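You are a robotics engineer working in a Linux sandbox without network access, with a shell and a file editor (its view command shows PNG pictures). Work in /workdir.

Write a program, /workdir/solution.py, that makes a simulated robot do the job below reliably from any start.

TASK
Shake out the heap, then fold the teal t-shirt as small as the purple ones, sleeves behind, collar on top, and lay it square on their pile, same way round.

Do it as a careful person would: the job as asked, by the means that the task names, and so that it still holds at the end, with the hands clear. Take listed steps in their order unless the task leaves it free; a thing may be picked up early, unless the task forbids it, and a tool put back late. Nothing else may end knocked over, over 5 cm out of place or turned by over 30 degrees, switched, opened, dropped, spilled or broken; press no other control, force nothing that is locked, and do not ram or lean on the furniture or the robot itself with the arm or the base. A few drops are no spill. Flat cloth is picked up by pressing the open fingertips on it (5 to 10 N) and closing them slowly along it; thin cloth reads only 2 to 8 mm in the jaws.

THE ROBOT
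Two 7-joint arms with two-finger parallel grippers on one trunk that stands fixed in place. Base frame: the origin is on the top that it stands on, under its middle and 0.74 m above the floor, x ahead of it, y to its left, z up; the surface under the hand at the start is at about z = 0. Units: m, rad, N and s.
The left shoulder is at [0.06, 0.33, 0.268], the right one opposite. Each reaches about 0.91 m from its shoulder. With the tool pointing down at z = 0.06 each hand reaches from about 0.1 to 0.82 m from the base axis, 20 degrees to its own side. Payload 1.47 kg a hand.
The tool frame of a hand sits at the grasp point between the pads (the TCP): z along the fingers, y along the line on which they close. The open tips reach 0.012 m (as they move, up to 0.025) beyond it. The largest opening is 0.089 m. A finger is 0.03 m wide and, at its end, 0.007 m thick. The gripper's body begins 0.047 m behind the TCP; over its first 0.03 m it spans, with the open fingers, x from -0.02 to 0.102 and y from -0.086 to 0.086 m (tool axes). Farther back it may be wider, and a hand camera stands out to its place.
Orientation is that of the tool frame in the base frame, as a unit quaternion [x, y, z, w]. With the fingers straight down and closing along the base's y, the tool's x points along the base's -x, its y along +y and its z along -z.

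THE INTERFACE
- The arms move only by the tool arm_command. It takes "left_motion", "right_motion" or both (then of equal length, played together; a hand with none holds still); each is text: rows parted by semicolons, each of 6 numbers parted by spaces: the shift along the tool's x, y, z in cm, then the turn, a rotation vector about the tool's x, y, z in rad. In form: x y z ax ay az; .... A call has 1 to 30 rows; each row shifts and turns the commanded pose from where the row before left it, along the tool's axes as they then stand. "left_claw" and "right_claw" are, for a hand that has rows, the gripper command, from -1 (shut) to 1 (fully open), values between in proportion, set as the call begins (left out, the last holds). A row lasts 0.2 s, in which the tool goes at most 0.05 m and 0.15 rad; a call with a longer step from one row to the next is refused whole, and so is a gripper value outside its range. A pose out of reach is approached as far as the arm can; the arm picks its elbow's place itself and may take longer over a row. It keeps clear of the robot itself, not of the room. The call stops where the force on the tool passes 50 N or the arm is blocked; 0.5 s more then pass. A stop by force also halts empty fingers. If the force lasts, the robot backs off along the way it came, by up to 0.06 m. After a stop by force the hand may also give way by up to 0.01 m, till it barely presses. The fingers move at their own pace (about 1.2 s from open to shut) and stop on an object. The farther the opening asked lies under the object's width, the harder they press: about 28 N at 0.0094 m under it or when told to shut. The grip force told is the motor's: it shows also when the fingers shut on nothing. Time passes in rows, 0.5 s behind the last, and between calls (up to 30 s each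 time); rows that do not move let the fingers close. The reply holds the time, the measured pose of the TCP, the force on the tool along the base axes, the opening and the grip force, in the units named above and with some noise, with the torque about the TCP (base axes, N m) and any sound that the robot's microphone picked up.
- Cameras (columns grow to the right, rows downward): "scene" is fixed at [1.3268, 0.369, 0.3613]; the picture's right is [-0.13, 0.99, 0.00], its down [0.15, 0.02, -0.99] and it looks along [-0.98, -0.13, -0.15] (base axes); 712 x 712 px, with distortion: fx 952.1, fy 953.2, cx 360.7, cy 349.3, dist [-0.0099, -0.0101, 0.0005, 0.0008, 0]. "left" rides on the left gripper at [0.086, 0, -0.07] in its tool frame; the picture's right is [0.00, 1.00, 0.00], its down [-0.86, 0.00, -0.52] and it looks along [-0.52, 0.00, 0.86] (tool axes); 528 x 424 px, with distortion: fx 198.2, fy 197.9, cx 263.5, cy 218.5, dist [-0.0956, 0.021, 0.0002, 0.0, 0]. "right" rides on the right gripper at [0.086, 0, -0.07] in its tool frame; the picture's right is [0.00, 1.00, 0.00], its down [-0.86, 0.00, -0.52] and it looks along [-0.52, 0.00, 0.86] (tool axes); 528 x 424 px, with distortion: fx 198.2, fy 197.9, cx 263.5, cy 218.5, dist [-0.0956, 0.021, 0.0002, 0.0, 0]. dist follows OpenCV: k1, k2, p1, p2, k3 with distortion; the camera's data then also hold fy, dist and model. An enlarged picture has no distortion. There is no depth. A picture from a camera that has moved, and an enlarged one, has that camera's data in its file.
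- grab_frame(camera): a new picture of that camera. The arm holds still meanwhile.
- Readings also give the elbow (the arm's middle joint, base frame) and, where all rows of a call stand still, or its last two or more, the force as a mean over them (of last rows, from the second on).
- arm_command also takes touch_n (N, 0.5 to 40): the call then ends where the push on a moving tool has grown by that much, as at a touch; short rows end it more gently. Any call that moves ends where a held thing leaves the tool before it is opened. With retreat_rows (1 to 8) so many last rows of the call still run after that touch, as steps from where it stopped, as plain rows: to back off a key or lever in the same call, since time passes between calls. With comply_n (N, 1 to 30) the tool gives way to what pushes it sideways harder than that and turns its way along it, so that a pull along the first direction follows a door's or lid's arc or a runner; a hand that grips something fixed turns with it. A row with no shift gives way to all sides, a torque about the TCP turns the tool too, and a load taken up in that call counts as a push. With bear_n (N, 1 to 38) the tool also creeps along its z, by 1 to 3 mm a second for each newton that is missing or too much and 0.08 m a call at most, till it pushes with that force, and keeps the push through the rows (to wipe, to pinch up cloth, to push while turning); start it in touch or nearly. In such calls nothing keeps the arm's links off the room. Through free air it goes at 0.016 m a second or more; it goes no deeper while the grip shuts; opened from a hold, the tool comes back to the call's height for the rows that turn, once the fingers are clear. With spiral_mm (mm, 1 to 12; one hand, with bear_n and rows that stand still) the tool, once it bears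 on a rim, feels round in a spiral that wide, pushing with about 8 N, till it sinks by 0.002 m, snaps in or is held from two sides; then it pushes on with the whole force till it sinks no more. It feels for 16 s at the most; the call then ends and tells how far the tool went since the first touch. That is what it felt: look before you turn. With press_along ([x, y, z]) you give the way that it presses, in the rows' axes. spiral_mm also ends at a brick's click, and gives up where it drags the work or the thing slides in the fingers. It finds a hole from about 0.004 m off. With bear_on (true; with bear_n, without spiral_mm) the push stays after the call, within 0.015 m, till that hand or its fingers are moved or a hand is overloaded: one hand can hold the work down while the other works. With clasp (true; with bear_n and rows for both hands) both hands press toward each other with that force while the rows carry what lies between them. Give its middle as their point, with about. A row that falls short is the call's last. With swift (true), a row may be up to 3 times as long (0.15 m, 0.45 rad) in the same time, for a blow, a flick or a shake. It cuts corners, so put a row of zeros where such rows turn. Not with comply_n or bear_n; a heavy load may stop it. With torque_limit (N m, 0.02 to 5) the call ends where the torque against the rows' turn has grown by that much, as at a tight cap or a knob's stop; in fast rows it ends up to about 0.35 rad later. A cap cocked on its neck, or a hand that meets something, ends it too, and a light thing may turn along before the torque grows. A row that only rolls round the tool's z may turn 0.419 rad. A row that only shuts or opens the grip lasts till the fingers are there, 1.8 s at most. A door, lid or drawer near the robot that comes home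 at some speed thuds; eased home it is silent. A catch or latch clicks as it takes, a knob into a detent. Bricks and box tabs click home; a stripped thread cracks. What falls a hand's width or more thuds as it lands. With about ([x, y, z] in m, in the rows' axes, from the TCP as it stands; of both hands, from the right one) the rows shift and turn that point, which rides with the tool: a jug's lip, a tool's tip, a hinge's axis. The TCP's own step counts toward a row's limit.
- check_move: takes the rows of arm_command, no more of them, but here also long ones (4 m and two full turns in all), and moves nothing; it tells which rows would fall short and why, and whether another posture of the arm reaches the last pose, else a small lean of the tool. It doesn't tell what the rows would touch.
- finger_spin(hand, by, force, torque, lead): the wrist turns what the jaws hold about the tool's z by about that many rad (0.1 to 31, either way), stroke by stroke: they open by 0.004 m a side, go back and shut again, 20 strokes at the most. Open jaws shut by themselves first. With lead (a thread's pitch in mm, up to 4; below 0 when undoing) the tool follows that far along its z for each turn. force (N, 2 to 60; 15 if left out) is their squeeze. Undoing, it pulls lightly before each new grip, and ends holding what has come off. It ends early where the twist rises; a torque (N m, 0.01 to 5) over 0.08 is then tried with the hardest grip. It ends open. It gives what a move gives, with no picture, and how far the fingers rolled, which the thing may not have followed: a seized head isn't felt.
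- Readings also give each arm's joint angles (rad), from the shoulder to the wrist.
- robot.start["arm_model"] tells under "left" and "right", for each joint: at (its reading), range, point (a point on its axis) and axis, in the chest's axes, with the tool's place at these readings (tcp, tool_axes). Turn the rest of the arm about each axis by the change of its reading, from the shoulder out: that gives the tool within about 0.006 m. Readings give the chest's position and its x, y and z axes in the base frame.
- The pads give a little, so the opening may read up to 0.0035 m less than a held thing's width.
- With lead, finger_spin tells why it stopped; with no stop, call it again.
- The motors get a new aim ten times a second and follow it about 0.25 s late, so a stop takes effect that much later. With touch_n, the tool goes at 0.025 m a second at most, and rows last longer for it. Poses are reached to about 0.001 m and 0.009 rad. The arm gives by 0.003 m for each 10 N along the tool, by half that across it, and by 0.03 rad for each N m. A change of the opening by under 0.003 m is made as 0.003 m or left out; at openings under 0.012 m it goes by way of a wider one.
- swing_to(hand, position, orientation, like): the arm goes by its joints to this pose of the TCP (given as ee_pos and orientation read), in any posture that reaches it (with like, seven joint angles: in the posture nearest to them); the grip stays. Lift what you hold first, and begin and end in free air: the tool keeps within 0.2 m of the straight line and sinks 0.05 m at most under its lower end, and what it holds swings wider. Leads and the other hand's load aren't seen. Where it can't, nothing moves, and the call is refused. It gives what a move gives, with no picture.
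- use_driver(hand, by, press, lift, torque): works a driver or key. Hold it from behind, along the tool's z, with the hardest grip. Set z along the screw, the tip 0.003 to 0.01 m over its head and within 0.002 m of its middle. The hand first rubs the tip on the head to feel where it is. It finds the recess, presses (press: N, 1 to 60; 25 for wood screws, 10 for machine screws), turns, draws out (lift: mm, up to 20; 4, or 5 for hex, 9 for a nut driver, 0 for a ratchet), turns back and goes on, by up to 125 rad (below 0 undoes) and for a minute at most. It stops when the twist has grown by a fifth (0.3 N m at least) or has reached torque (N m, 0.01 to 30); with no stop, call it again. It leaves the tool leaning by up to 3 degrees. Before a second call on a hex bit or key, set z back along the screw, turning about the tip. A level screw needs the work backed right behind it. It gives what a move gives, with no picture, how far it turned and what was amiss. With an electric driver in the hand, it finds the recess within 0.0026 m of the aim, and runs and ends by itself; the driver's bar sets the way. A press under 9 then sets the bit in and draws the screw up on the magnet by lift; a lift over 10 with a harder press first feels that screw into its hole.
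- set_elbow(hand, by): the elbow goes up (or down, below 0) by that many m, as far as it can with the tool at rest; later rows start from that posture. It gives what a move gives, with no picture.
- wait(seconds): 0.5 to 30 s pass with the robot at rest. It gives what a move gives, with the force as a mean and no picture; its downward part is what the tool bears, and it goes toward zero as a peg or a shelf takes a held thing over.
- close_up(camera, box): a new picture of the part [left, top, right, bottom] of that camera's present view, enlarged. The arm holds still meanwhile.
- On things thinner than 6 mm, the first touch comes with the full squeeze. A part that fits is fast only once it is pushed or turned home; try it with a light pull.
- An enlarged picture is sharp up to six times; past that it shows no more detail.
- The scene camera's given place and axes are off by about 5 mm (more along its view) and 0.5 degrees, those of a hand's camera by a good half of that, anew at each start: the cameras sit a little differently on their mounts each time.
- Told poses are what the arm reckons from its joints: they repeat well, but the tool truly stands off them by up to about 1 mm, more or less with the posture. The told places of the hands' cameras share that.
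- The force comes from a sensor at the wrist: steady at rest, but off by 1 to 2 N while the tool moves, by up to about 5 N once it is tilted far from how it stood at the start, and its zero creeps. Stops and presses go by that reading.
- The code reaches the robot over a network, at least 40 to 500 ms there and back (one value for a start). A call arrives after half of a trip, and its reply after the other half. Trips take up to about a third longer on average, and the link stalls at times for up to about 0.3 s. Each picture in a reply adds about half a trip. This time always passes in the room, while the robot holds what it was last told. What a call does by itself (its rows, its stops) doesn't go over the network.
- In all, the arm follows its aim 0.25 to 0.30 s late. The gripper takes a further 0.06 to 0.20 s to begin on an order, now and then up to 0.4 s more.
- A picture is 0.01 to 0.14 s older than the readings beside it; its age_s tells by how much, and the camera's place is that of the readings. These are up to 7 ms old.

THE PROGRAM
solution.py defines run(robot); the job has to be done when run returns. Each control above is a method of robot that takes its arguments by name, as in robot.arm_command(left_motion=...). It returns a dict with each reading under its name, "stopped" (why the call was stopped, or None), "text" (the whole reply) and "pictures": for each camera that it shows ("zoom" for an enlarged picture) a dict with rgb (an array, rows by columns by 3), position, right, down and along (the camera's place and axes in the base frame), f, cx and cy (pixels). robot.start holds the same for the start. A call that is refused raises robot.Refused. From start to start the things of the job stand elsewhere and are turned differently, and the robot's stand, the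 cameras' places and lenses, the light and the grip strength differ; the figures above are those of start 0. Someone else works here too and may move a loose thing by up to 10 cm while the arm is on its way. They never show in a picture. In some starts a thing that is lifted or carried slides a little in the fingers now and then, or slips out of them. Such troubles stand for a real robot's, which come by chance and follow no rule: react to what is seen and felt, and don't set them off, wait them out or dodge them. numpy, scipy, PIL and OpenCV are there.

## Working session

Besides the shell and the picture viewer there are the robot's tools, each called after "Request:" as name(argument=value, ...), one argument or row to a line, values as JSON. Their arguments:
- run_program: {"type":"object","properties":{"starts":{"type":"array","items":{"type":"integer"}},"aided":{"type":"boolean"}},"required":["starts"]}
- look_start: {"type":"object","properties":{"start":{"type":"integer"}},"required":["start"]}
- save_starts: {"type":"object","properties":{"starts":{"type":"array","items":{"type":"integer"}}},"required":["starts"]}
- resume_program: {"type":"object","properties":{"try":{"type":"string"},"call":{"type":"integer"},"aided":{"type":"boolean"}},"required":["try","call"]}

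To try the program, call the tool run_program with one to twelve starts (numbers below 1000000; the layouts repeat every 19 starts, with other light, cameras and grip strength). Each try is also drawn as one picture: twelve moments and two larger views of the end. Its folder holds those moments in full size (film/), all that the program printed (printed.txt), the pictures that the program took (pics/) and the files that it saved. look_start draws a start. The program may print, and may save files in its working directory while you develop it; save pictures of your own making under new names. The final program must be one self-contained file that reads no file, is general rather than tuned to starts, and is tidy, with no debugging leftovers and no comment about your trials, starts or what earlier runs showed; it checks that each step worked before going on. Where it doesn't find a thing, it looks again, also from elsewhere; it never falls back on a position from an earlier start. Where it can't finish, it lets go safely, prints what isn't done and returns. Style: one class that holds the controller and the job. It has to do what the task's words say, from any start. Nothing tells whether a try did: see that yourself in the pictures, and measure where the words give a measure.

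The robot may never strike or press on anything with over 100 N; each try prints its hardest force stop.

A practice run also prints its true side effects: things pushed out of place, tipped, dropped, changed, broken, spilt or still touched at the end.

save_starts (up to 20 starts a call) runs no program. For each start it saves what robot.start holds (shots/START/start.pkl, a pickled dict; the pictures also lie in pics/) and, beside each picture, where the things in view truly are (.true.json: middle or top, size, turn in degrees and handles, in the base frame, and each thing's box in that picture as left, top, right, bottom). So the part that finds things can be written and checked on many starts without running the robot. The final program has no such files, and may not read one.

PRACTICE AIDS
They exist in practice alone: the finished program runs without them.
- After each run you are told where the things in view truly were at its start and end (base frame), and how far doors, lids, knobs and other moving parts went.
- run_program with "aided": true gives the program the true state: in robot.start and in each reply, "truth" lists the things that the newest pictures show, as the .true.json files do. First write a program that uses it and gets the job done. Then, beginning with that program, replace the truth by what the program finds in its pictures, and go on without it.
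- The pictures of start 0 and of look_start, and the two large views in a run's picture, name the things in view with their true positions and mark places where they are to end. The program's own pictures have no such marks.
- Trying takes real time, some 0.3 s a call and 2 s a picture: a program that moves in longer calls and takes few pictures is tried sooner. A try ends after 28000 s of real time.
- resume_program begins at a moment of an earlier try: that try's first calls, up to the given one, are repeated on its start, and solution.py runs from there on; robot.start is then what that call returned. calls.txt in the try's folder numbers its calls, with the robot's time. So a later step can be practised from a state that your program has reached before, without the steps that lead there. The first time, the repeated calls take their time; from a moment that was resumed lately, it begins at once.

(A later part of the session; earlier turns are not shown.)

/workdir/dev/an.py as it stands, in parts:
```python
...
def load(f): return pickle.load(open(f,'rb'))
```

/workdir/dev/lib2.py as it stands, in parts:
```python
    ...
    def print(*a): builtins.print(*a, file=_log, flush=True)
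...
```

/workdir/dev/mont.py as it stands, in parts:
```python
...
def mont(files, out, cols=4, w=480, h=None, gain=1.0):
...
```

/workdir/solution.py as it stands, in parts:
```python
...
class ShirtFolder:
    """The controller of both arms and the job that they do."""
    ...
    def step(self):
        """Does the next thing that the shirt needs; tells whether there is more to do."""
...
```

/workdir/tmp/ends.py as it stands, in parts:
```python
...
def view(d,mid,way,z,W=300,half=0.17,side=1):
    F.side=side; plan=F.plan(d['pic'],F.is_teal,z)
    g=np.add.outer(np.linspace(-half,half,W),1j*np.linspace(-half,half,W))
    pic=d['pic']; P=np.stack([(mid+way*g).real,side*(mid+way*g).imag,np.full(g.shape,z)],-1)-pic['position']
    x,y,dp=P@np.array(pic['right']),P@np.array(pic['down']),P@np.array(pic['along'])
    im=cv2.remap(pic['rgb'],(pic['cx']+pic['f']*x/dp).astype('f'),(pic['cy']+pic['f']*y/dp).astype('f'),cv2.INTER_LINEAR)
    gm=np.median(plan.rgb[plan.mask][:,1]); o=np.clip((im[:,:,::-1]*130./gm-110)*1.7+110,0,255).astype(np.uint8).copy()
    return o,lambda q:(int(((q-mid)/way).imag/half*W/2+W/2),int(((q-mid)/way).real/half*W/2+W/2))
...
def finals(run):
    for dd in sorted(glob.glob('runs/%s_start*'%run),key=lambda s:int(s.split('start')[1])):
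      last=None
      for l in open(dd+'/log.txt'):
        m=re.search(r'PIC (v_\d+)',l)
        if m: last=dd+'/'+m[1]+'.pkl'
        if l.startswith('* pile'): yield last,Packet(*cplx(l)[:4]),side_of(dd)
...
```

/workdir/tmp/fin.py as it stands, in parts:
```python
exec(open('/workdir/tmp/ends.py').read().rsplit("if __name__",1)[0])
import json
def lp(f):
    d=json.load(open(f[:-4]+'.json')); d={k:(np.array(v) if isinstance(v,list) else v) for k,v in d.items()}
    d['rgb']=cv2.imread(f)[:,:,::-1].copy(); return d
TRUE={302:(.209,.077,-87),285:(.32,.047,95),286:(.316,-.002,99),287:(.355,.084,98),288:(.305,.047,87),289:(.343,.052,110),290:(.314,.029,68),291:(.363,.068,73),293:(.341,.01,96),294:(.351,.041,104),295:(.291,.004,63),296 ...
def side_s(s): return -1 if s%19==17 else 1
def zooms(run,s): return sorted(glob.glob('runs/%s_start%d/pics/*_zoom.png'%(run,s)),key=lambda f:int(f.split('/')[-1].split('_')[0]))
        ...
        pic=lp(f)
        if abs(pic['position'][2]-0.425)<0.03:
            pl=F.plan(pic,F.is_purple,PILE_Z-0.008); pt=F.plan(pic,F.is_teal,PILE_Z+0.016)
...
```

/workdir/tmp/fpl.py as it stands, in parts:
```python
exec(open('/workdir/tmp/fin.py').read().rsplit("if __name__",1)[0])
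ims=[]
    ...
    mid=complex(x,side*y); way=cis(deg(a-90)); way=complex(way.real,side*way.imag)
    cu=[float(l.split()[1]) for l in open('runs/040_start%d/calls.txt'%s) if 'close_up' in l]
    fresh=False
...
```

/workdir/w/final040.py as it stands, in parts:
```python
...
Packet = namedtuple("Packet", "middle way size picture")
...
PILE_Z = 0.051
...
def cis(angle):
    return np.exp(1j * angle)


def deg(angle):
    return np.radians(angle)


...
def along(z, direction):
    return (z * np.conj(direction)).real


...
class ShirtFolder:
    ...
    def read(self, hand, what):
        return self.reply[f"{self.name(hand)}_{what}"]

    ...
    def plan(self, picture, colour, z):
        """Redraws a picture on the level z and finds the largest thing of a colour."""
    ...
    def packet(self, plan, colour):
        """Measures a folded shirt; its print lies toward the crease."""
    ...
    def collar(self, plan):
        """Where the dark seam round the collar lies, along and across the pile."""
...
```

View /workdir/tmp/b.jpg

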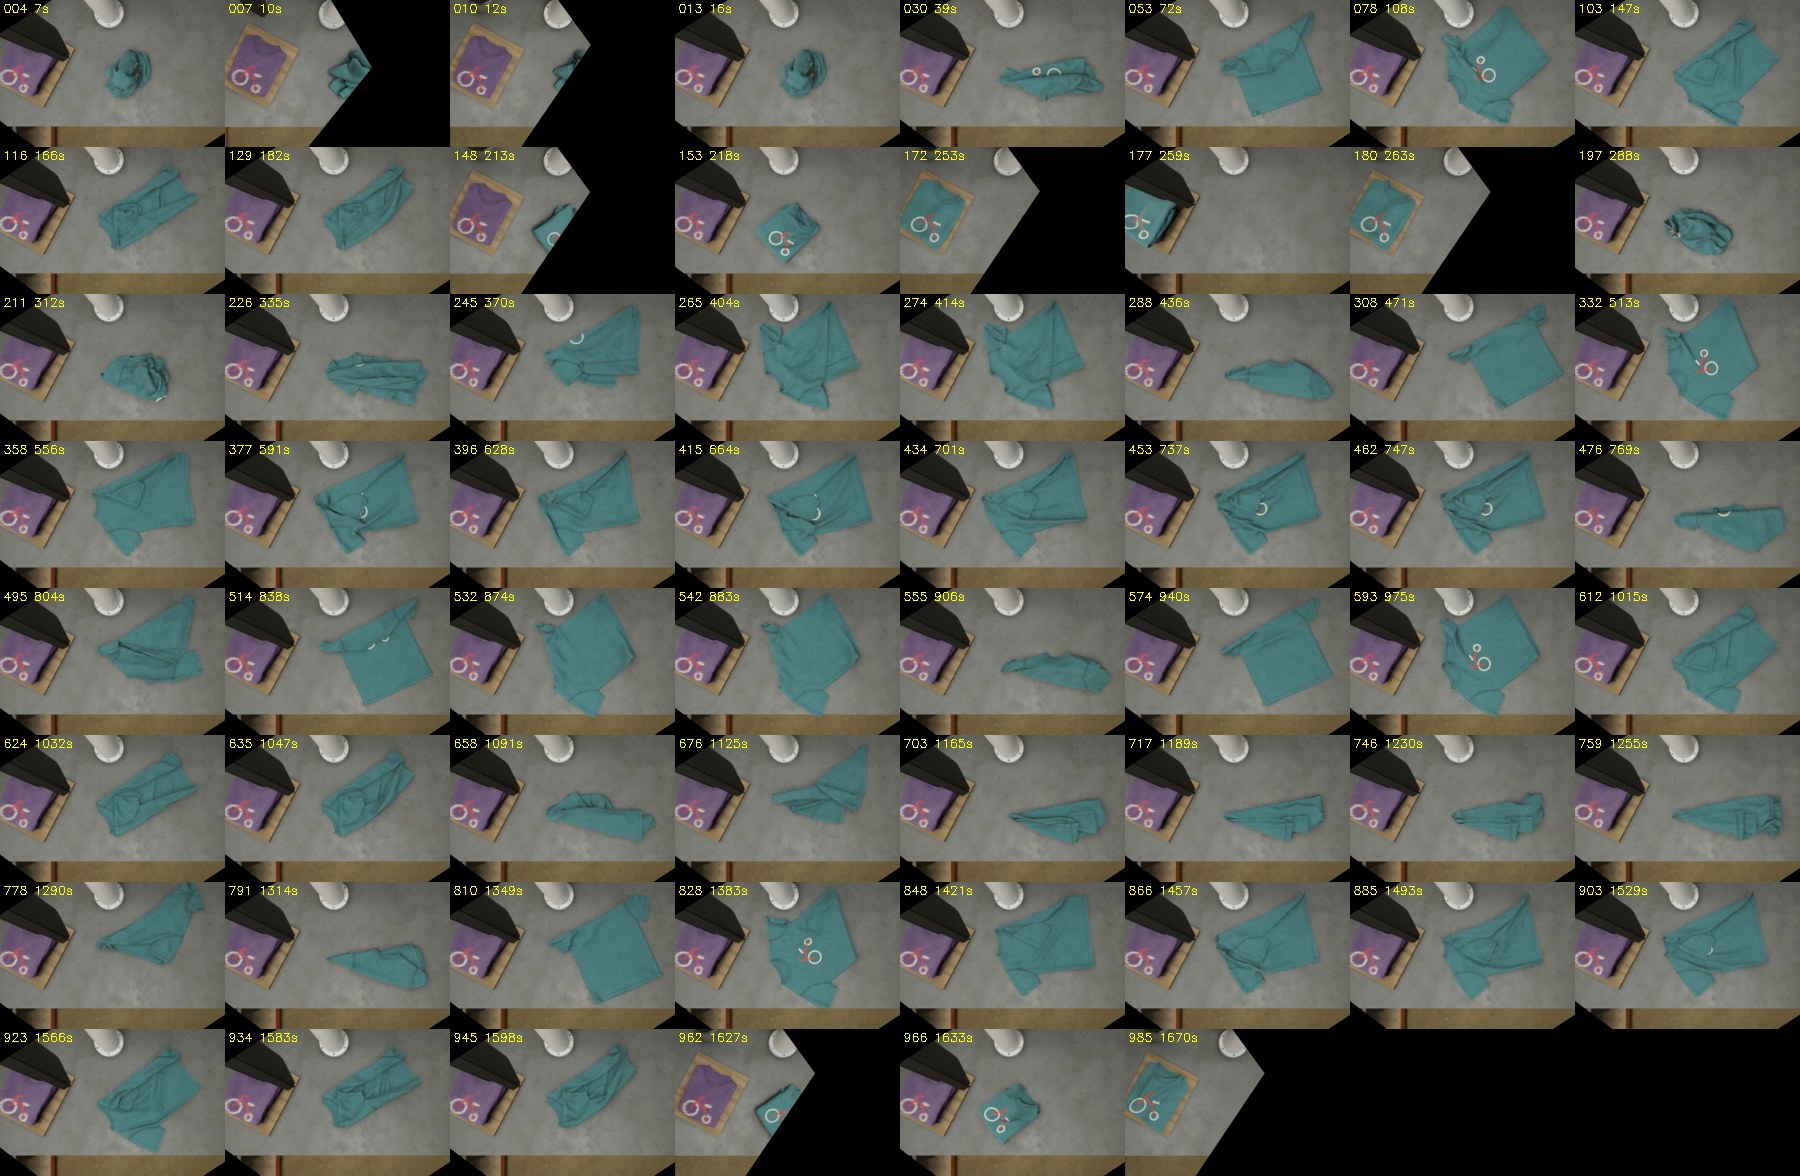

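View /workdir/tmp/a.jpg

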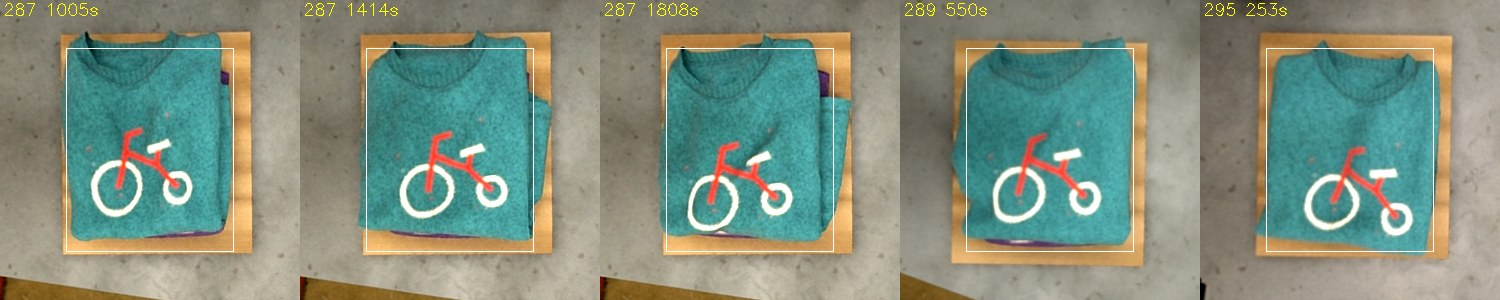

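```bash
cd /workdir; cat > tmp/fpk.py <<'E'
exec(open('/workdir/tmp/fin.py').read().rsplit("if __name__",1)[0])
ims=[]
for s,(x,y,a) in TRUE.items():
    side=side_s(s); F.side=side; F.edge=0.543 if side>0 else 0.635
    mid=complex(x,side*y); way=cis(deg(a-90)); way=complex(way.real,side*way.imag)
    cu=[float(l.split()[1]) for l in open('runs/040_start%d/calls.txt'%s) if 'close_up' in l]
    fs=zooms('040',s); pics=[lp(f) for f in fs]; low=[abs(p['position'][2]-0.425)<0.03 for p in pics]
    for k in range(6,len(fs)):
        if not(low[k] and not low[k-1] and low[k-2]): continue
        if cu[k]-cu[k-1]<20: continue
        j=k-2
        while low[j]: j-=1
        strip=F.plan(pics[j],F.is_teal,0.006); pk=F.plan(pics[k-1],F.is_teal,0.006)
        sp=F.packet(strip,F.is_teal); ax=sp.way*(1 if sp.way.imag<0 else -1)
        p=F.packet(pk,F.is_teal)
        a_,px=view({'pic':pics[j]},sp.middle,-ax,0.006,260,0.25,side=side)
        b_,px=view({'pic':pics[k-1]},p.middle,ax,0.006,260,0.17,side=side)
        c_,px=view({'pic':pics[k]},mid,way,0.06,260,0.17,side=side)
        a_=a_[:,45:215]; b_=b_[:,25:235]; c_=c_[:,25:235]
        o=np.hstack([a_,b_,c_]).copy(); cv2.putText(o,'%d %ds'%(s,cu[k]),(3,15),0,0.55,(0,255,255),1); ims.append(o)
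        print(s,cu[k],'strip mid',np.round(sp.middle,3),'ax %.0f'%np.degrees(np.angle(ax)),'size',np.round(sp.size,3),'packet',np.round(p.middle,3),np.round(p.size,3),'lateral %.3f'%along(p.middle-sp.middle,1j*ax),'along %.3f'%along(p.middle-sp.middle,ax))
mont(ims,'/workdir/tmp/a.jpg',3,590,260)
E
python3 tmp/fpk.py
```

```text
302 685.0 strip mid (0.299+0.347j) ax -78 size (0.433+0.17j) packet (0.303+0.279j) (0.236+0.173j) lateral -0.011 along 0.067
285 421.7 strip mid (0.264+0.479j) ax -52 size (0.438+0.181j) packet (0.315+0.396j) (0.238+0.189j) lateral -0.010 along 0.097
286 506.9 strip mid (0.265+0.487j) ax -52 size (0.434+0.19j) packet (0.369+0.364j) (0.22+0.21j) lateral 0.007 along 0.161
287 1005.8 strip mid (0.265+0.485j) ax -53 size (0.443+0.177j) packet (0.298+0.442j) (0.245+0.186j) lateral 0.001 along 0.054
287 1414.9 strip mid (0.265+0.493j) ax -52 size (0.436+0.197j) packet (0.306+0.43j) (0.232+0.213j) lateral -0.006 along 0.075
287 1808.9 strip mid (0.267+0.484j) ax -54 size (0.438+0.184j) packet (0.297+0.435j) (0.242+0.209j) lateral -0.005 along 0.057
288 574.3 strip mid (0.259+0.478j) ax -52 size (0.443+0.186j) packet (0.316+0.399j) (0.246+0.188j) lateral -0.003 along 0.098
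289 550.2 strip mid (0.258+0.48j) ax -52 size (0.446+0.188j) packet (0.304+0.401j) (0.245+0.194j) lateral -0.012 along 0.091
289 985.8 strip mid (0.263+0.478j) ax -54 size (0.448+0.189j) packet (0.306+0.409j) (0.232+0.2j) lateral -0.006 along 0.081
290 584.8 strip mid (0.26+0.478j) ax -48 size (0.444+0.183j) packet (0.362+0.348j) (0.217+0.189j) lateral -0.012 along 0.165
291 370.9 strip mid (0.267+0.481j) ax -54 size (0.443+0.187j) packet (0.295+0.413j) (0.219+0.197j) lateral -0.018 along 0.072
293 729.8 strip mid (0.268+0.485j) ax -52 size (0.437+0.182j) packet (0.359+0.362j) (0.243+0.183j) lateral -0.004 along 0.153
294 560.8 strip mid (0.269+0.482j) ax -54 size (0.439+0.189j) packet (0.329+0.382j) (0.225+0.196j) lateral -0.010 along 0.115
295 253.3 strip mid (0.264+0.493j) ax -53 size (0.442+0.193j) packet (0.361+0.348j) (0.228+0.199j) lateral -0.011 along 0.174
295 1670.7 strip mid (0.256+0.485j) ax -54 size (0.436+0.189j) packet (0.359+0.335j) (0.232+0.191j) lateral -0.006 along 0.182
296 805.2 strip mid (0.272+0.497j) ax -51 size (0.434+0.199j) packet (0.361+0.393j) (0.218+0.211j) lateral 0.003 along 0.137
```

View /workdir/tmp/a.jpg

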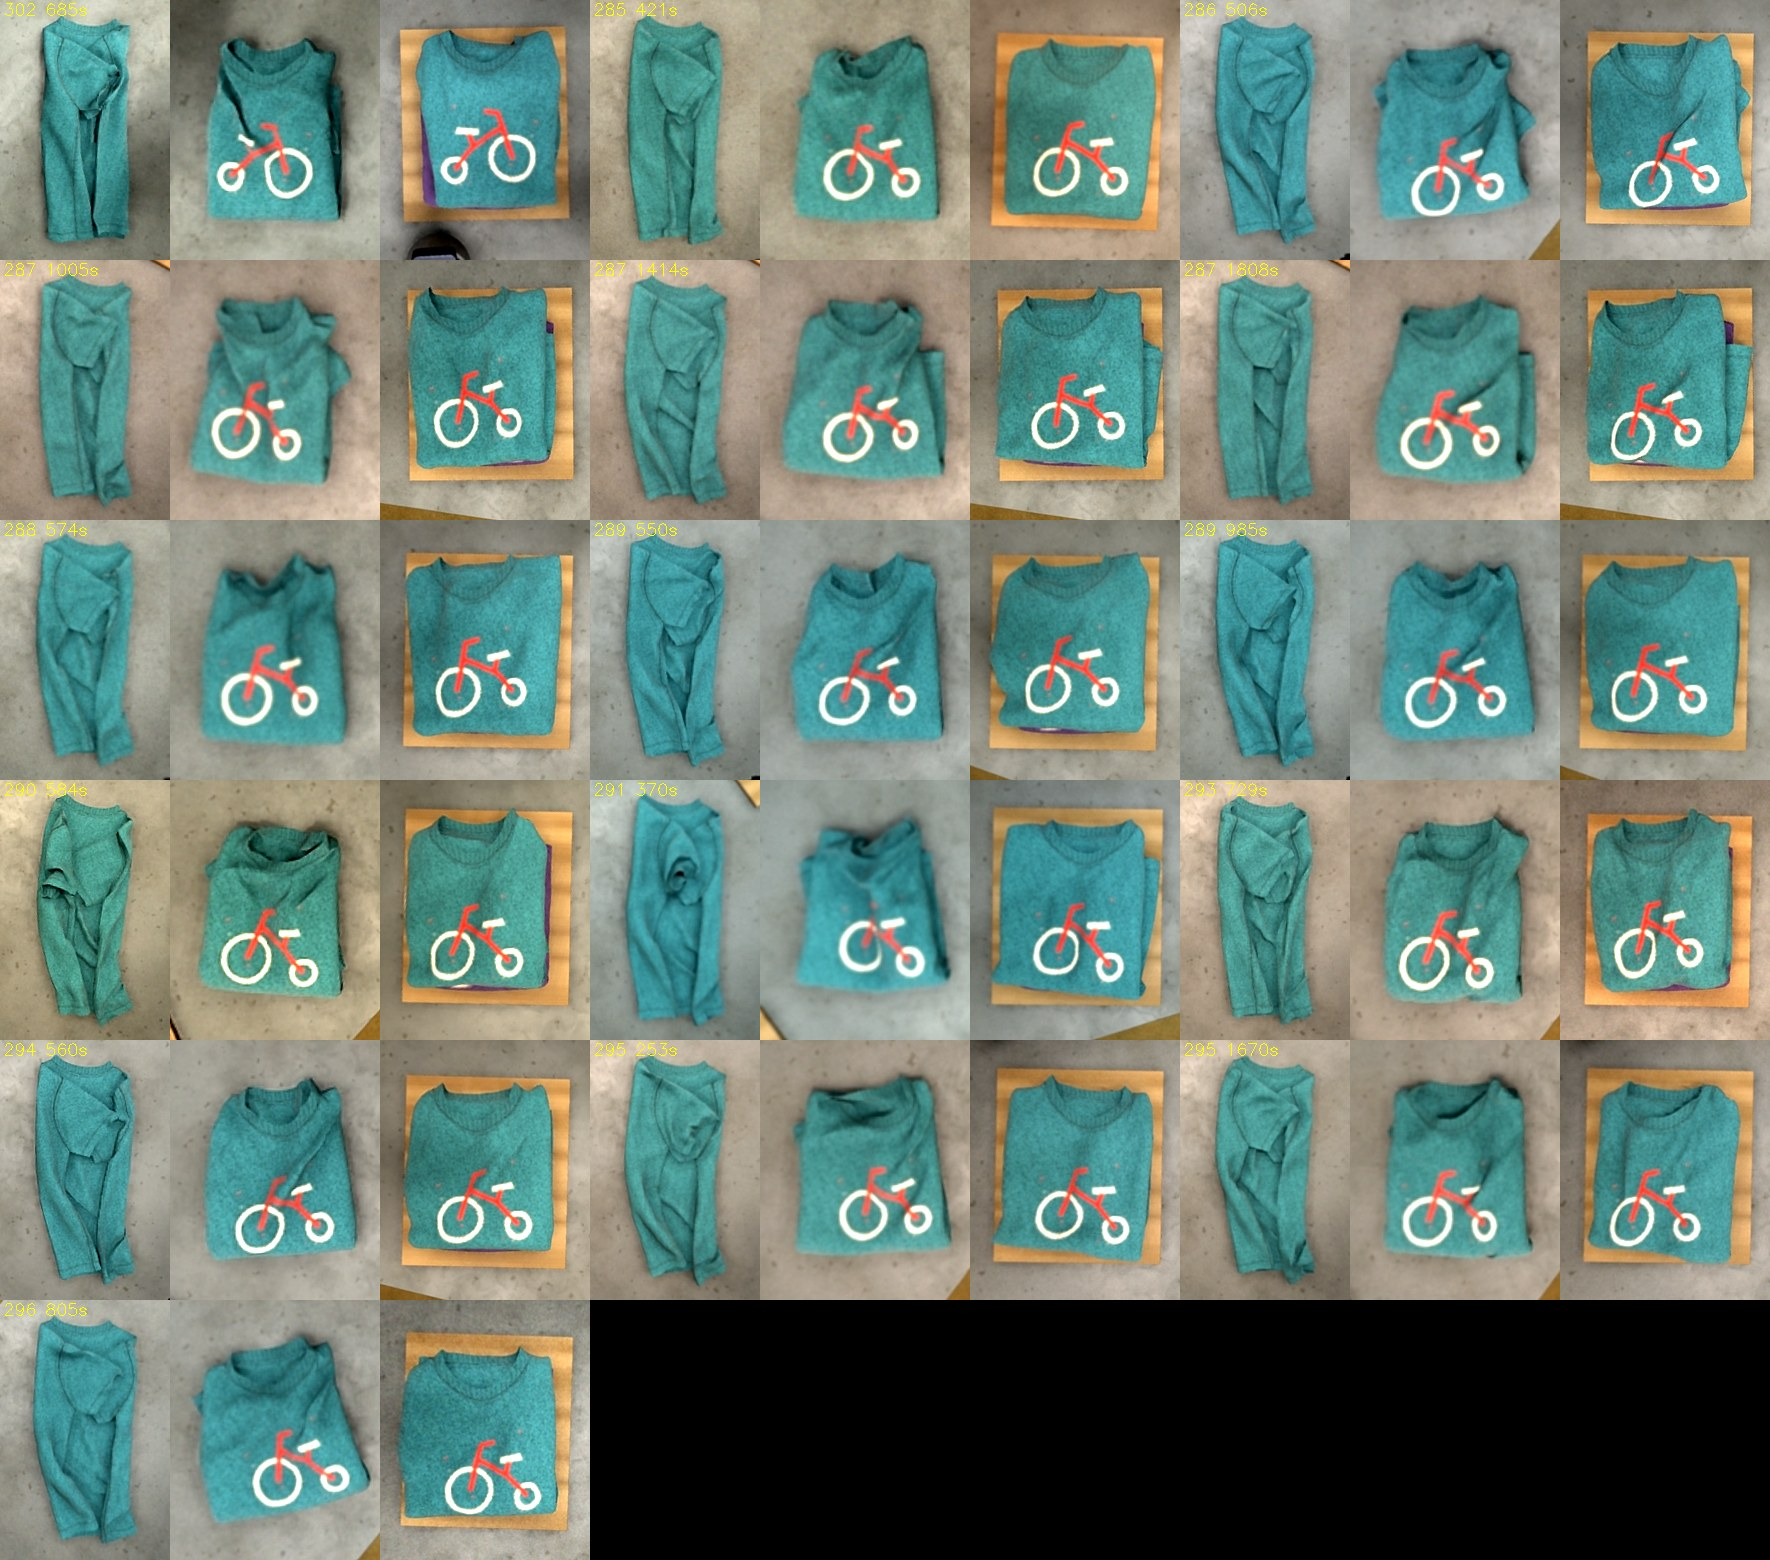

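```bash
cd /workdir; cat > tmp/trend.py <<'E'
exec(open('/workdir/tmp/fin.py').read().rsplit("if __name__",1)[0])
rows=[]
def meas(name,plan,pile):
    F.pile=pile; c=F.collar(plan); loc=(plan.points-pile.middle)/pile.way
    hi,lo=np.sort(loc.imag)[[-60,60]]
    top=loc[loc.real<-0.085]; mid=loc[(loc.real>-0.06)&(loc.real<0)]
    rows.append((pile.middle.imag,name,c.imag-(hi+lo)/2,mid.imag.max()-top.imag.max(),top.imag.min()-mid.imag.min()))
for run in ('033','035','036'):
    for last,pile,side in finals(run):
        if side<0: continue
        F.side=side; meas(nm(last),F.plan(ld(last)['pic'],F.is_teal,PILE_Z+0.016),pile)
for s,(x,y,a) in TRUE.items():
    if side_s(s)<0: continue
    F.side=1; mid=complex(x,y); fresh=False
    for f in zooms('040',s):
        pic=lp(f)
        if abs(pic['position'][2]-0.425)>0.03: continue
        plan=F.plan(pic,F.is_teal,PILE_Z+0.016)
        if np.count_nonzero(abs(plan.points-mid)<0.08)<100: fresh=True; continue
        if fresh: meas('040_s%d'%s,plan,Packet(mid,cis(deg(a-90)),0.229+0.189j,0)); fresh=False
for r in sorted(rows): print('pile y %.3f %-16s collar %+.3f  far step %+.3f near step %+.3f'%r)
a=np.array([[r[0],*r[2:]] for r in rows]); print(np.corrcoef(a.T)[0], a.mean(0), a.std(0))
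E
python3 tmp/trend.py; python3 - <<'E'
import cv2,glob,numpy as np
ims=[]
for s in (286,291,295):
    f=sorted(glob.glob('/workdir/runs/040_start%d/pics/*_zoom.png'%s),key=lambda f:int(f.split('/')[-1].split('_')[0]))[-1]
    a=cv2.imread(f); h,w=a.shape[:2]; a=cv2.resize(a[40:340,110:410],(600,600),interpolation=cv2.INTER_CUBIC); cv2.putText(a,str(s),(5,20),0,0.7,(0,255,255),2); ims.append(a)
cv2.imwrite('/workdir/tmp/a.jpg',np.hstack(ims))
E
```

```text
pile y -0.046 033_s35/v_15     collar +0.011  far step +0.022 near step +0.006
pile y -0.042 035_s54/v_17     collar -0.014  far step -0.003 near step +0.013
pile y -0.013 033_s37/v_16     collar -0.009  far step +0.003 near step +0.010
pile y -0.002 040_s286         collar -0.011  far step +0.017 near step +0.009
pile y 0.001 036_s58/v_27     collar -0.009  far step +0.007 near step +0.018
pile y 0.002 036_s58/v_12     collar -0.004  far step +0.008 near step +0.027
pile y 0.003 036_s68/v_15     collar -0.011  far step +0.004 near step +0.018
pile y 0.004 035_s49/v_13     collar +0.005  far step +0.002 near step +0.007
pile y 0.004 040_s295         collar -0.008  far step +0.005 near step +0.007
pile y 0.004 040_s295         collar +0.019  far step +0.005 near step +0.009
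pile y 0.006 033_s34/v_15     collar -0.019  far step +0.009 near step +0.006
pile y 0.006 040_s296         collar +0.004  far step +0.007 near step +0.027
pile y 0.010 036_s65/v_15     collar -0.001  far step +0.021 near step +0.009
pile y 0.010 040_s293         collar -0.017  far step +0.003 near step +0.006
pile y 0.029 040_s290         collar -0.009  far step +0.004 near step +0.006
pile y 0.031 033_s24/v_14     collar -0.016  far step +0.016 near step +0.003
pile y 0.031 033_s33/v_12     collar -0.013  far step +0.014 near step +0.017
pile y 0.031 035_s52/v_18     collar -0.031  far step +0.002 near step +0.006
pile y 0.031 036_s62/v_22     collar -0.017  far step +0.007 near step +0.015
pile y 0.034 036_s71/v_15     collar -0.007  far step +0.002 near step +0.008
pile y 0.035 035_s50/v_13     collar -0.010  far step +0.005 near step +0.011
pile y 0.037 033_s31/v_12     collar +0.001  far step +0.034 near step +0.144
pile y 0.037 033_s31/v_27     collar -0.002  far step +0.004 near step +0.009
pile y 0.041 040_s294         collar -0.004  far step +0.006 near step +0.015
pile y 0.043 035_s47/v_15     collar -0.013  far step +0.002 near step +0.003
pile y 0.045 033_s22/v_17     collar -0.005  far step +0.008 near step +0.030
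pile y 0.047 040_s285         collar +0.001  far step +0.004 near step +0.008
pile y 0.047 040_s288         collar -0.018  far step +0.001 near step -0.002
pile y 0.051 035_s42/v_15     collar +0.006  far step +0.007 near step +0.011
pile y 0.052 040_s289         collar -0.020  far step +0.005 near step +0.012
pile y 0.052 040_s289         collar -0.009  far step -0.000 near step +0.018
pile y 0.053 033_s23/v_17     collar -0.038  far step +0.038 near step +0.029
pile y 0.068 040_s291         collar +0.011  far step +0.020 near step +0.007
pile y 0.069 036_s63/v_17     collar -0.001  far step +0.016 near step +0.019
pile y 0.069 036_s63/v_32     collar +0.026  far step +0.026 near step +0.019
pile y 0.084 040_s287         collar -0.037  far step +0.037 near step +0.010
pile y 0.084 040_s287         collar -0.026  far step +0.012 near step +0.005
pile y 0.084 040_s287         collar -0.026  far step +0.028 near step +0.010
pile y 0.086 036_s59/v_19     collar +0.012  far step +0.010 near step +0.033
pile y 0.094 035_s51/v_27     collar -0.038  far step +0.023 near step +0.018
pile y 0.094 036_s70/v_15     collar -0.006  far step +0.021 near step +0.031
[ 1.    -0.212  0.411  0.105] [ 0.034 -0.009  0.011  0.016] [0.034 0.014 0.01  0.022]
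```

View /workdir/tmp/a.jpg

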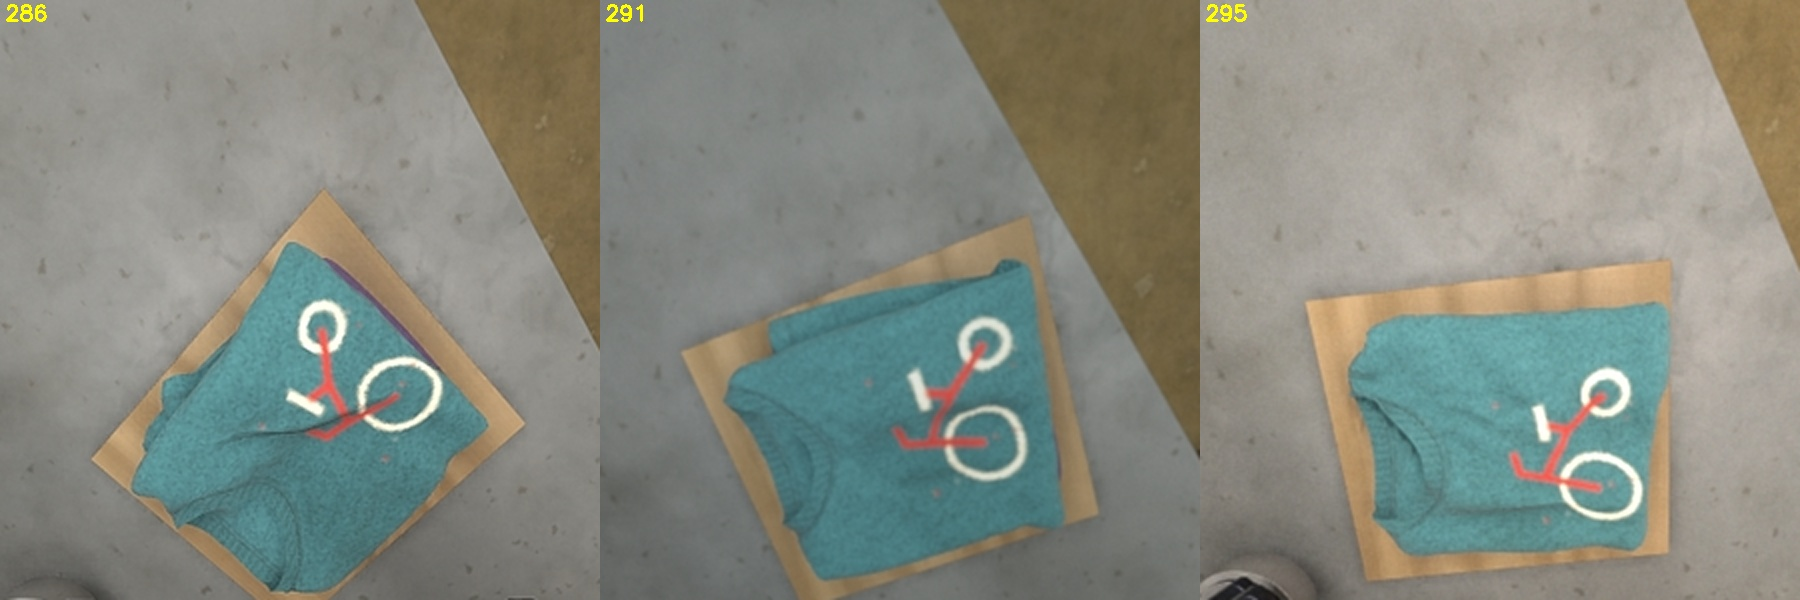

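View /workdir/runs/040_start286/film.png

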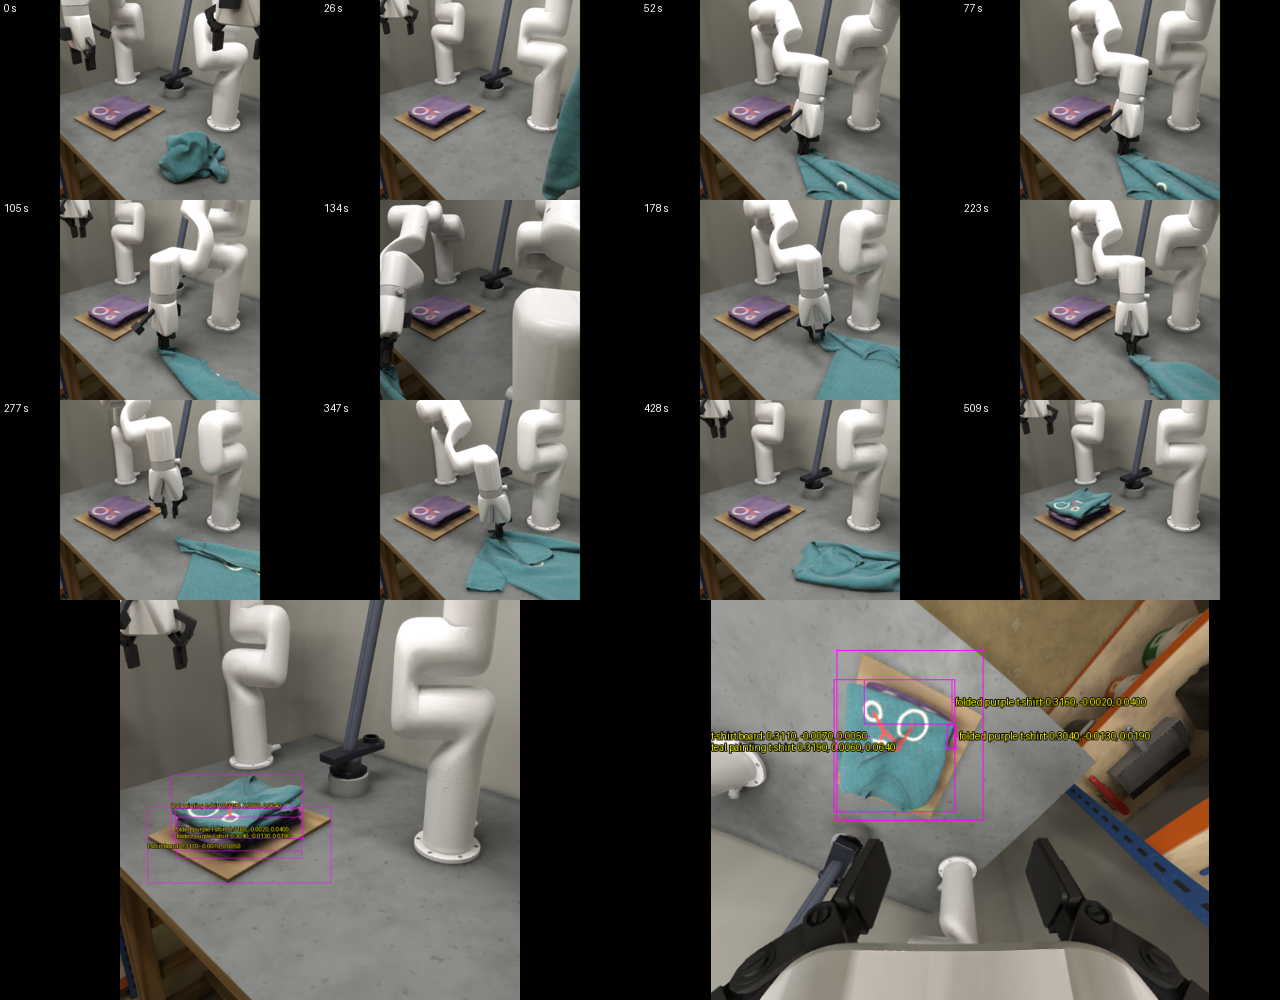

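```bash
cd /workdir; cat > tmp/fall.py <<'E'
exec(open('/workdir/tmp/fin.py').read().rsplit("if __name__",1)[0])
ims=[]
for s in (302,285,286,288,289,290,291,293,294,296):
    F.side=side_s(s)
    cu=[float(l.split()[1]) for l in open('runs/040_start%d/calls.txt'%s) if 'close_up' in l]
    for f,t in zip(zooms('040',s),cu):
        pic=lp(f)
        if abs(pic['position'][2]-0.425)<0.03 or t<20: continue
        plan=F.plan(pic,F.is_teal,0.006)
        o=plan.rgb[150:470,330:720][:,:,::-1]; o=np.clip(o*(110./max(np.median(o[o.sum(2)>0]),1)),0,255).astype(np.uint8)
        o=cv2.resize(o,(128,105),interpolation=cv2.INTER_AREA)
        cv2.putText(o,'%d %ds'%(s,t),(3,12),0,0.4,(0,255,255),1); ims.append(o)
mont(ims,'/workdir/tmp/a.jpg',14,128,105)
E
python3 tmp/fall.py; cmp solution.py runs/040_start285/solution.py && echo identical; grep -nE "open\(|print\(|pickle|log\(|truth" solution.py
python3 - <<'E'
import json,cv2,numpy as np,types,pickle,importlib.util
sp=importlib.util.spec_from_file_location('s','/workdir/solution.py'); S=importlib.util.module_from_spec(sp); sp.loader.exec_module(S)
d=pickle.load(open('/workdir/runs/035_start26/v_01.pkl','rb'))
f=S.ShirtFolder(types.SimpleNamespace(start=pickle.load(open('/workdir/shots/7/start.pkl','rb'))))
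f.park=lambda h:None; f.look_from=lambda h,xy,z,c,l:f.plan(d['pic'],c,l)
print('cramped layout, offline: more to do =',f.step(),'| edge %.2f |'%f.edge,f.undone)
E
```

```text
identical
283:        grey = (abs(np.log(casts)).max(1) < 0.15) & (pixels[:, 1] > 40)
473:        shade = np.dstack([np.log(plan.rgb[..., 1] + 4.0) * plain, plain])
937:            print(f"Not done: the teal t-shirt {self.undone}.")
cramped layout, offline: more to do = False | edge 0.34 | is not folded, as there is no room ahead to spread it
```

View /workdir/tmp/a.jpg

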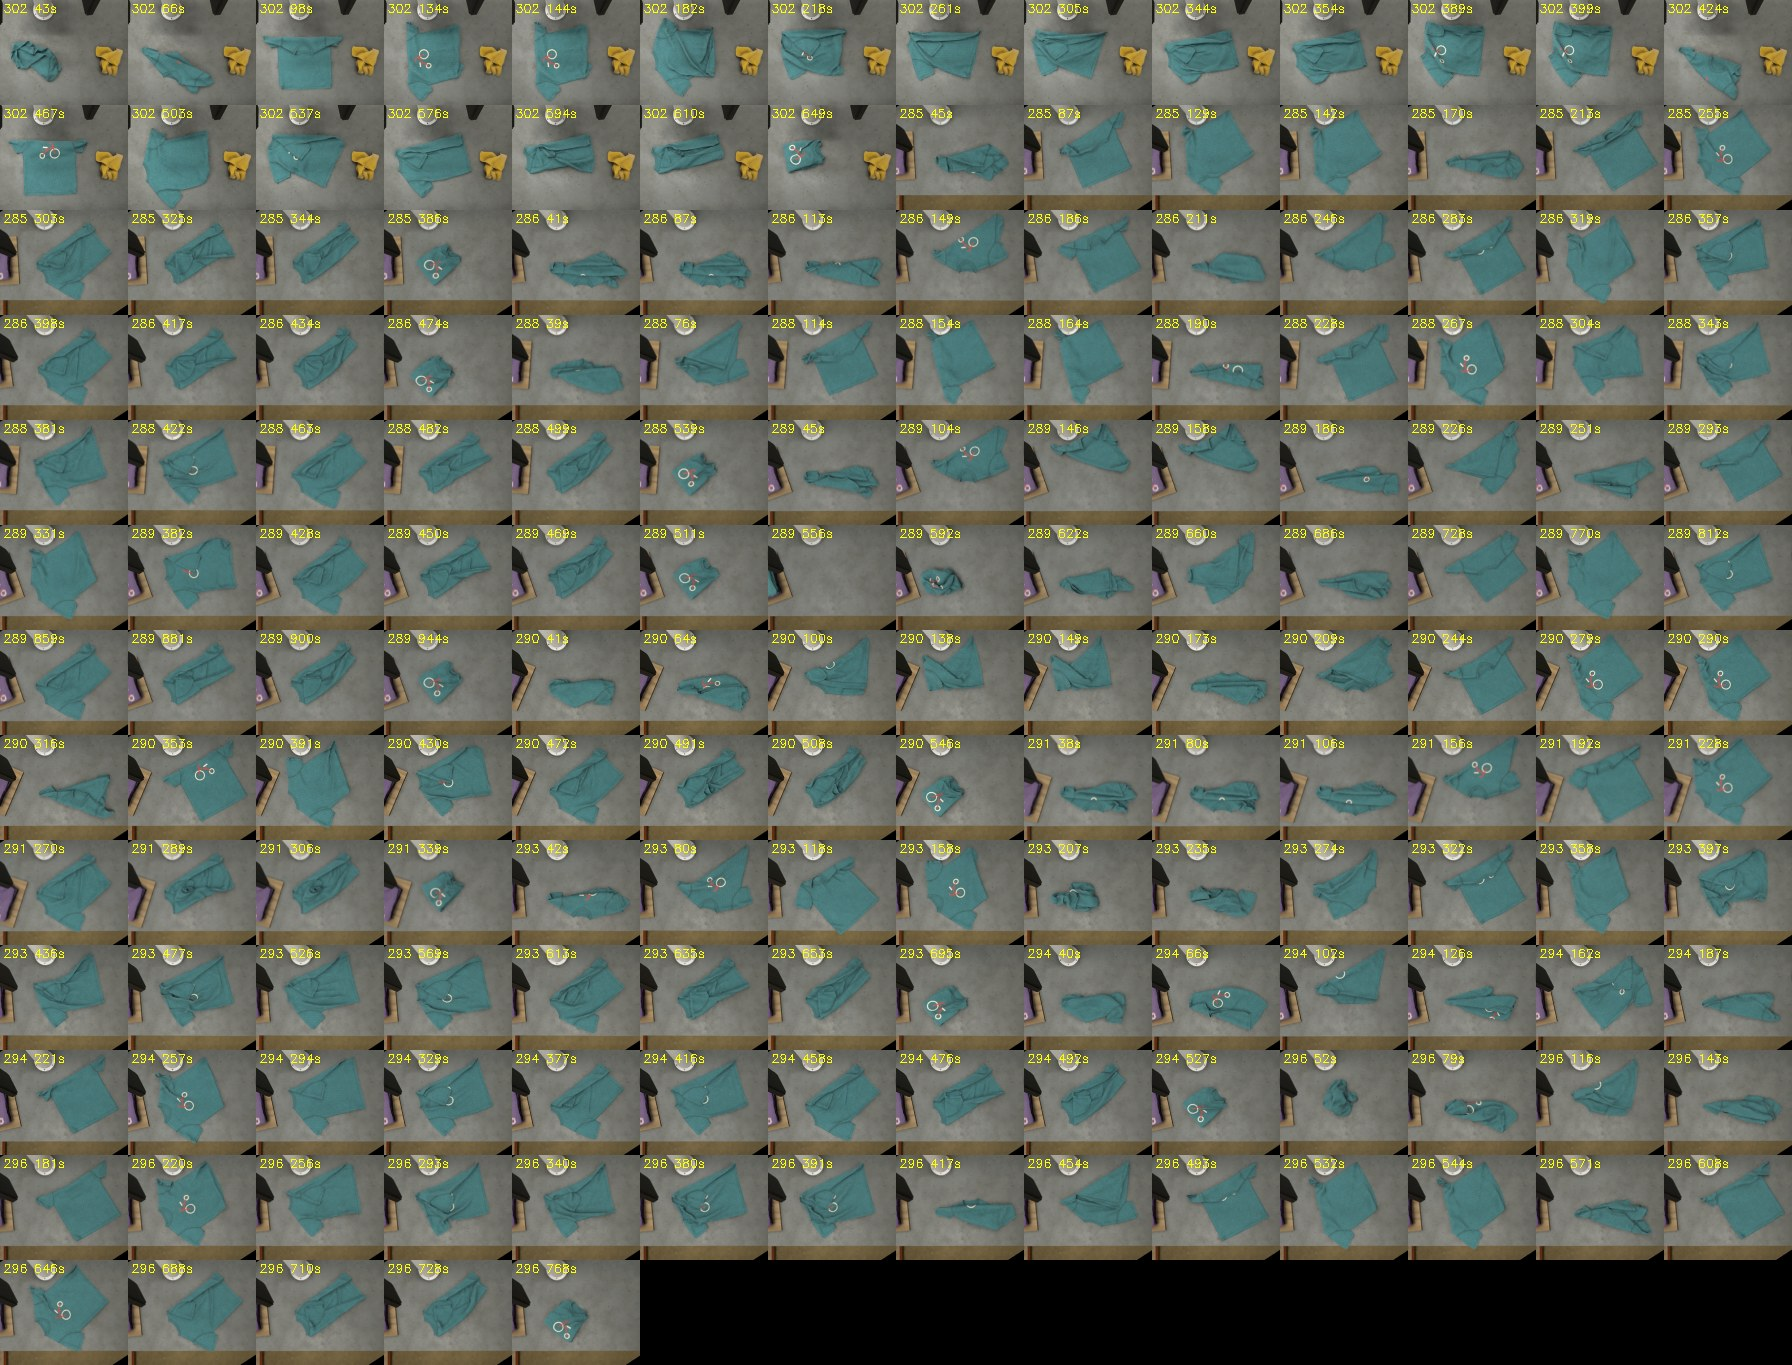

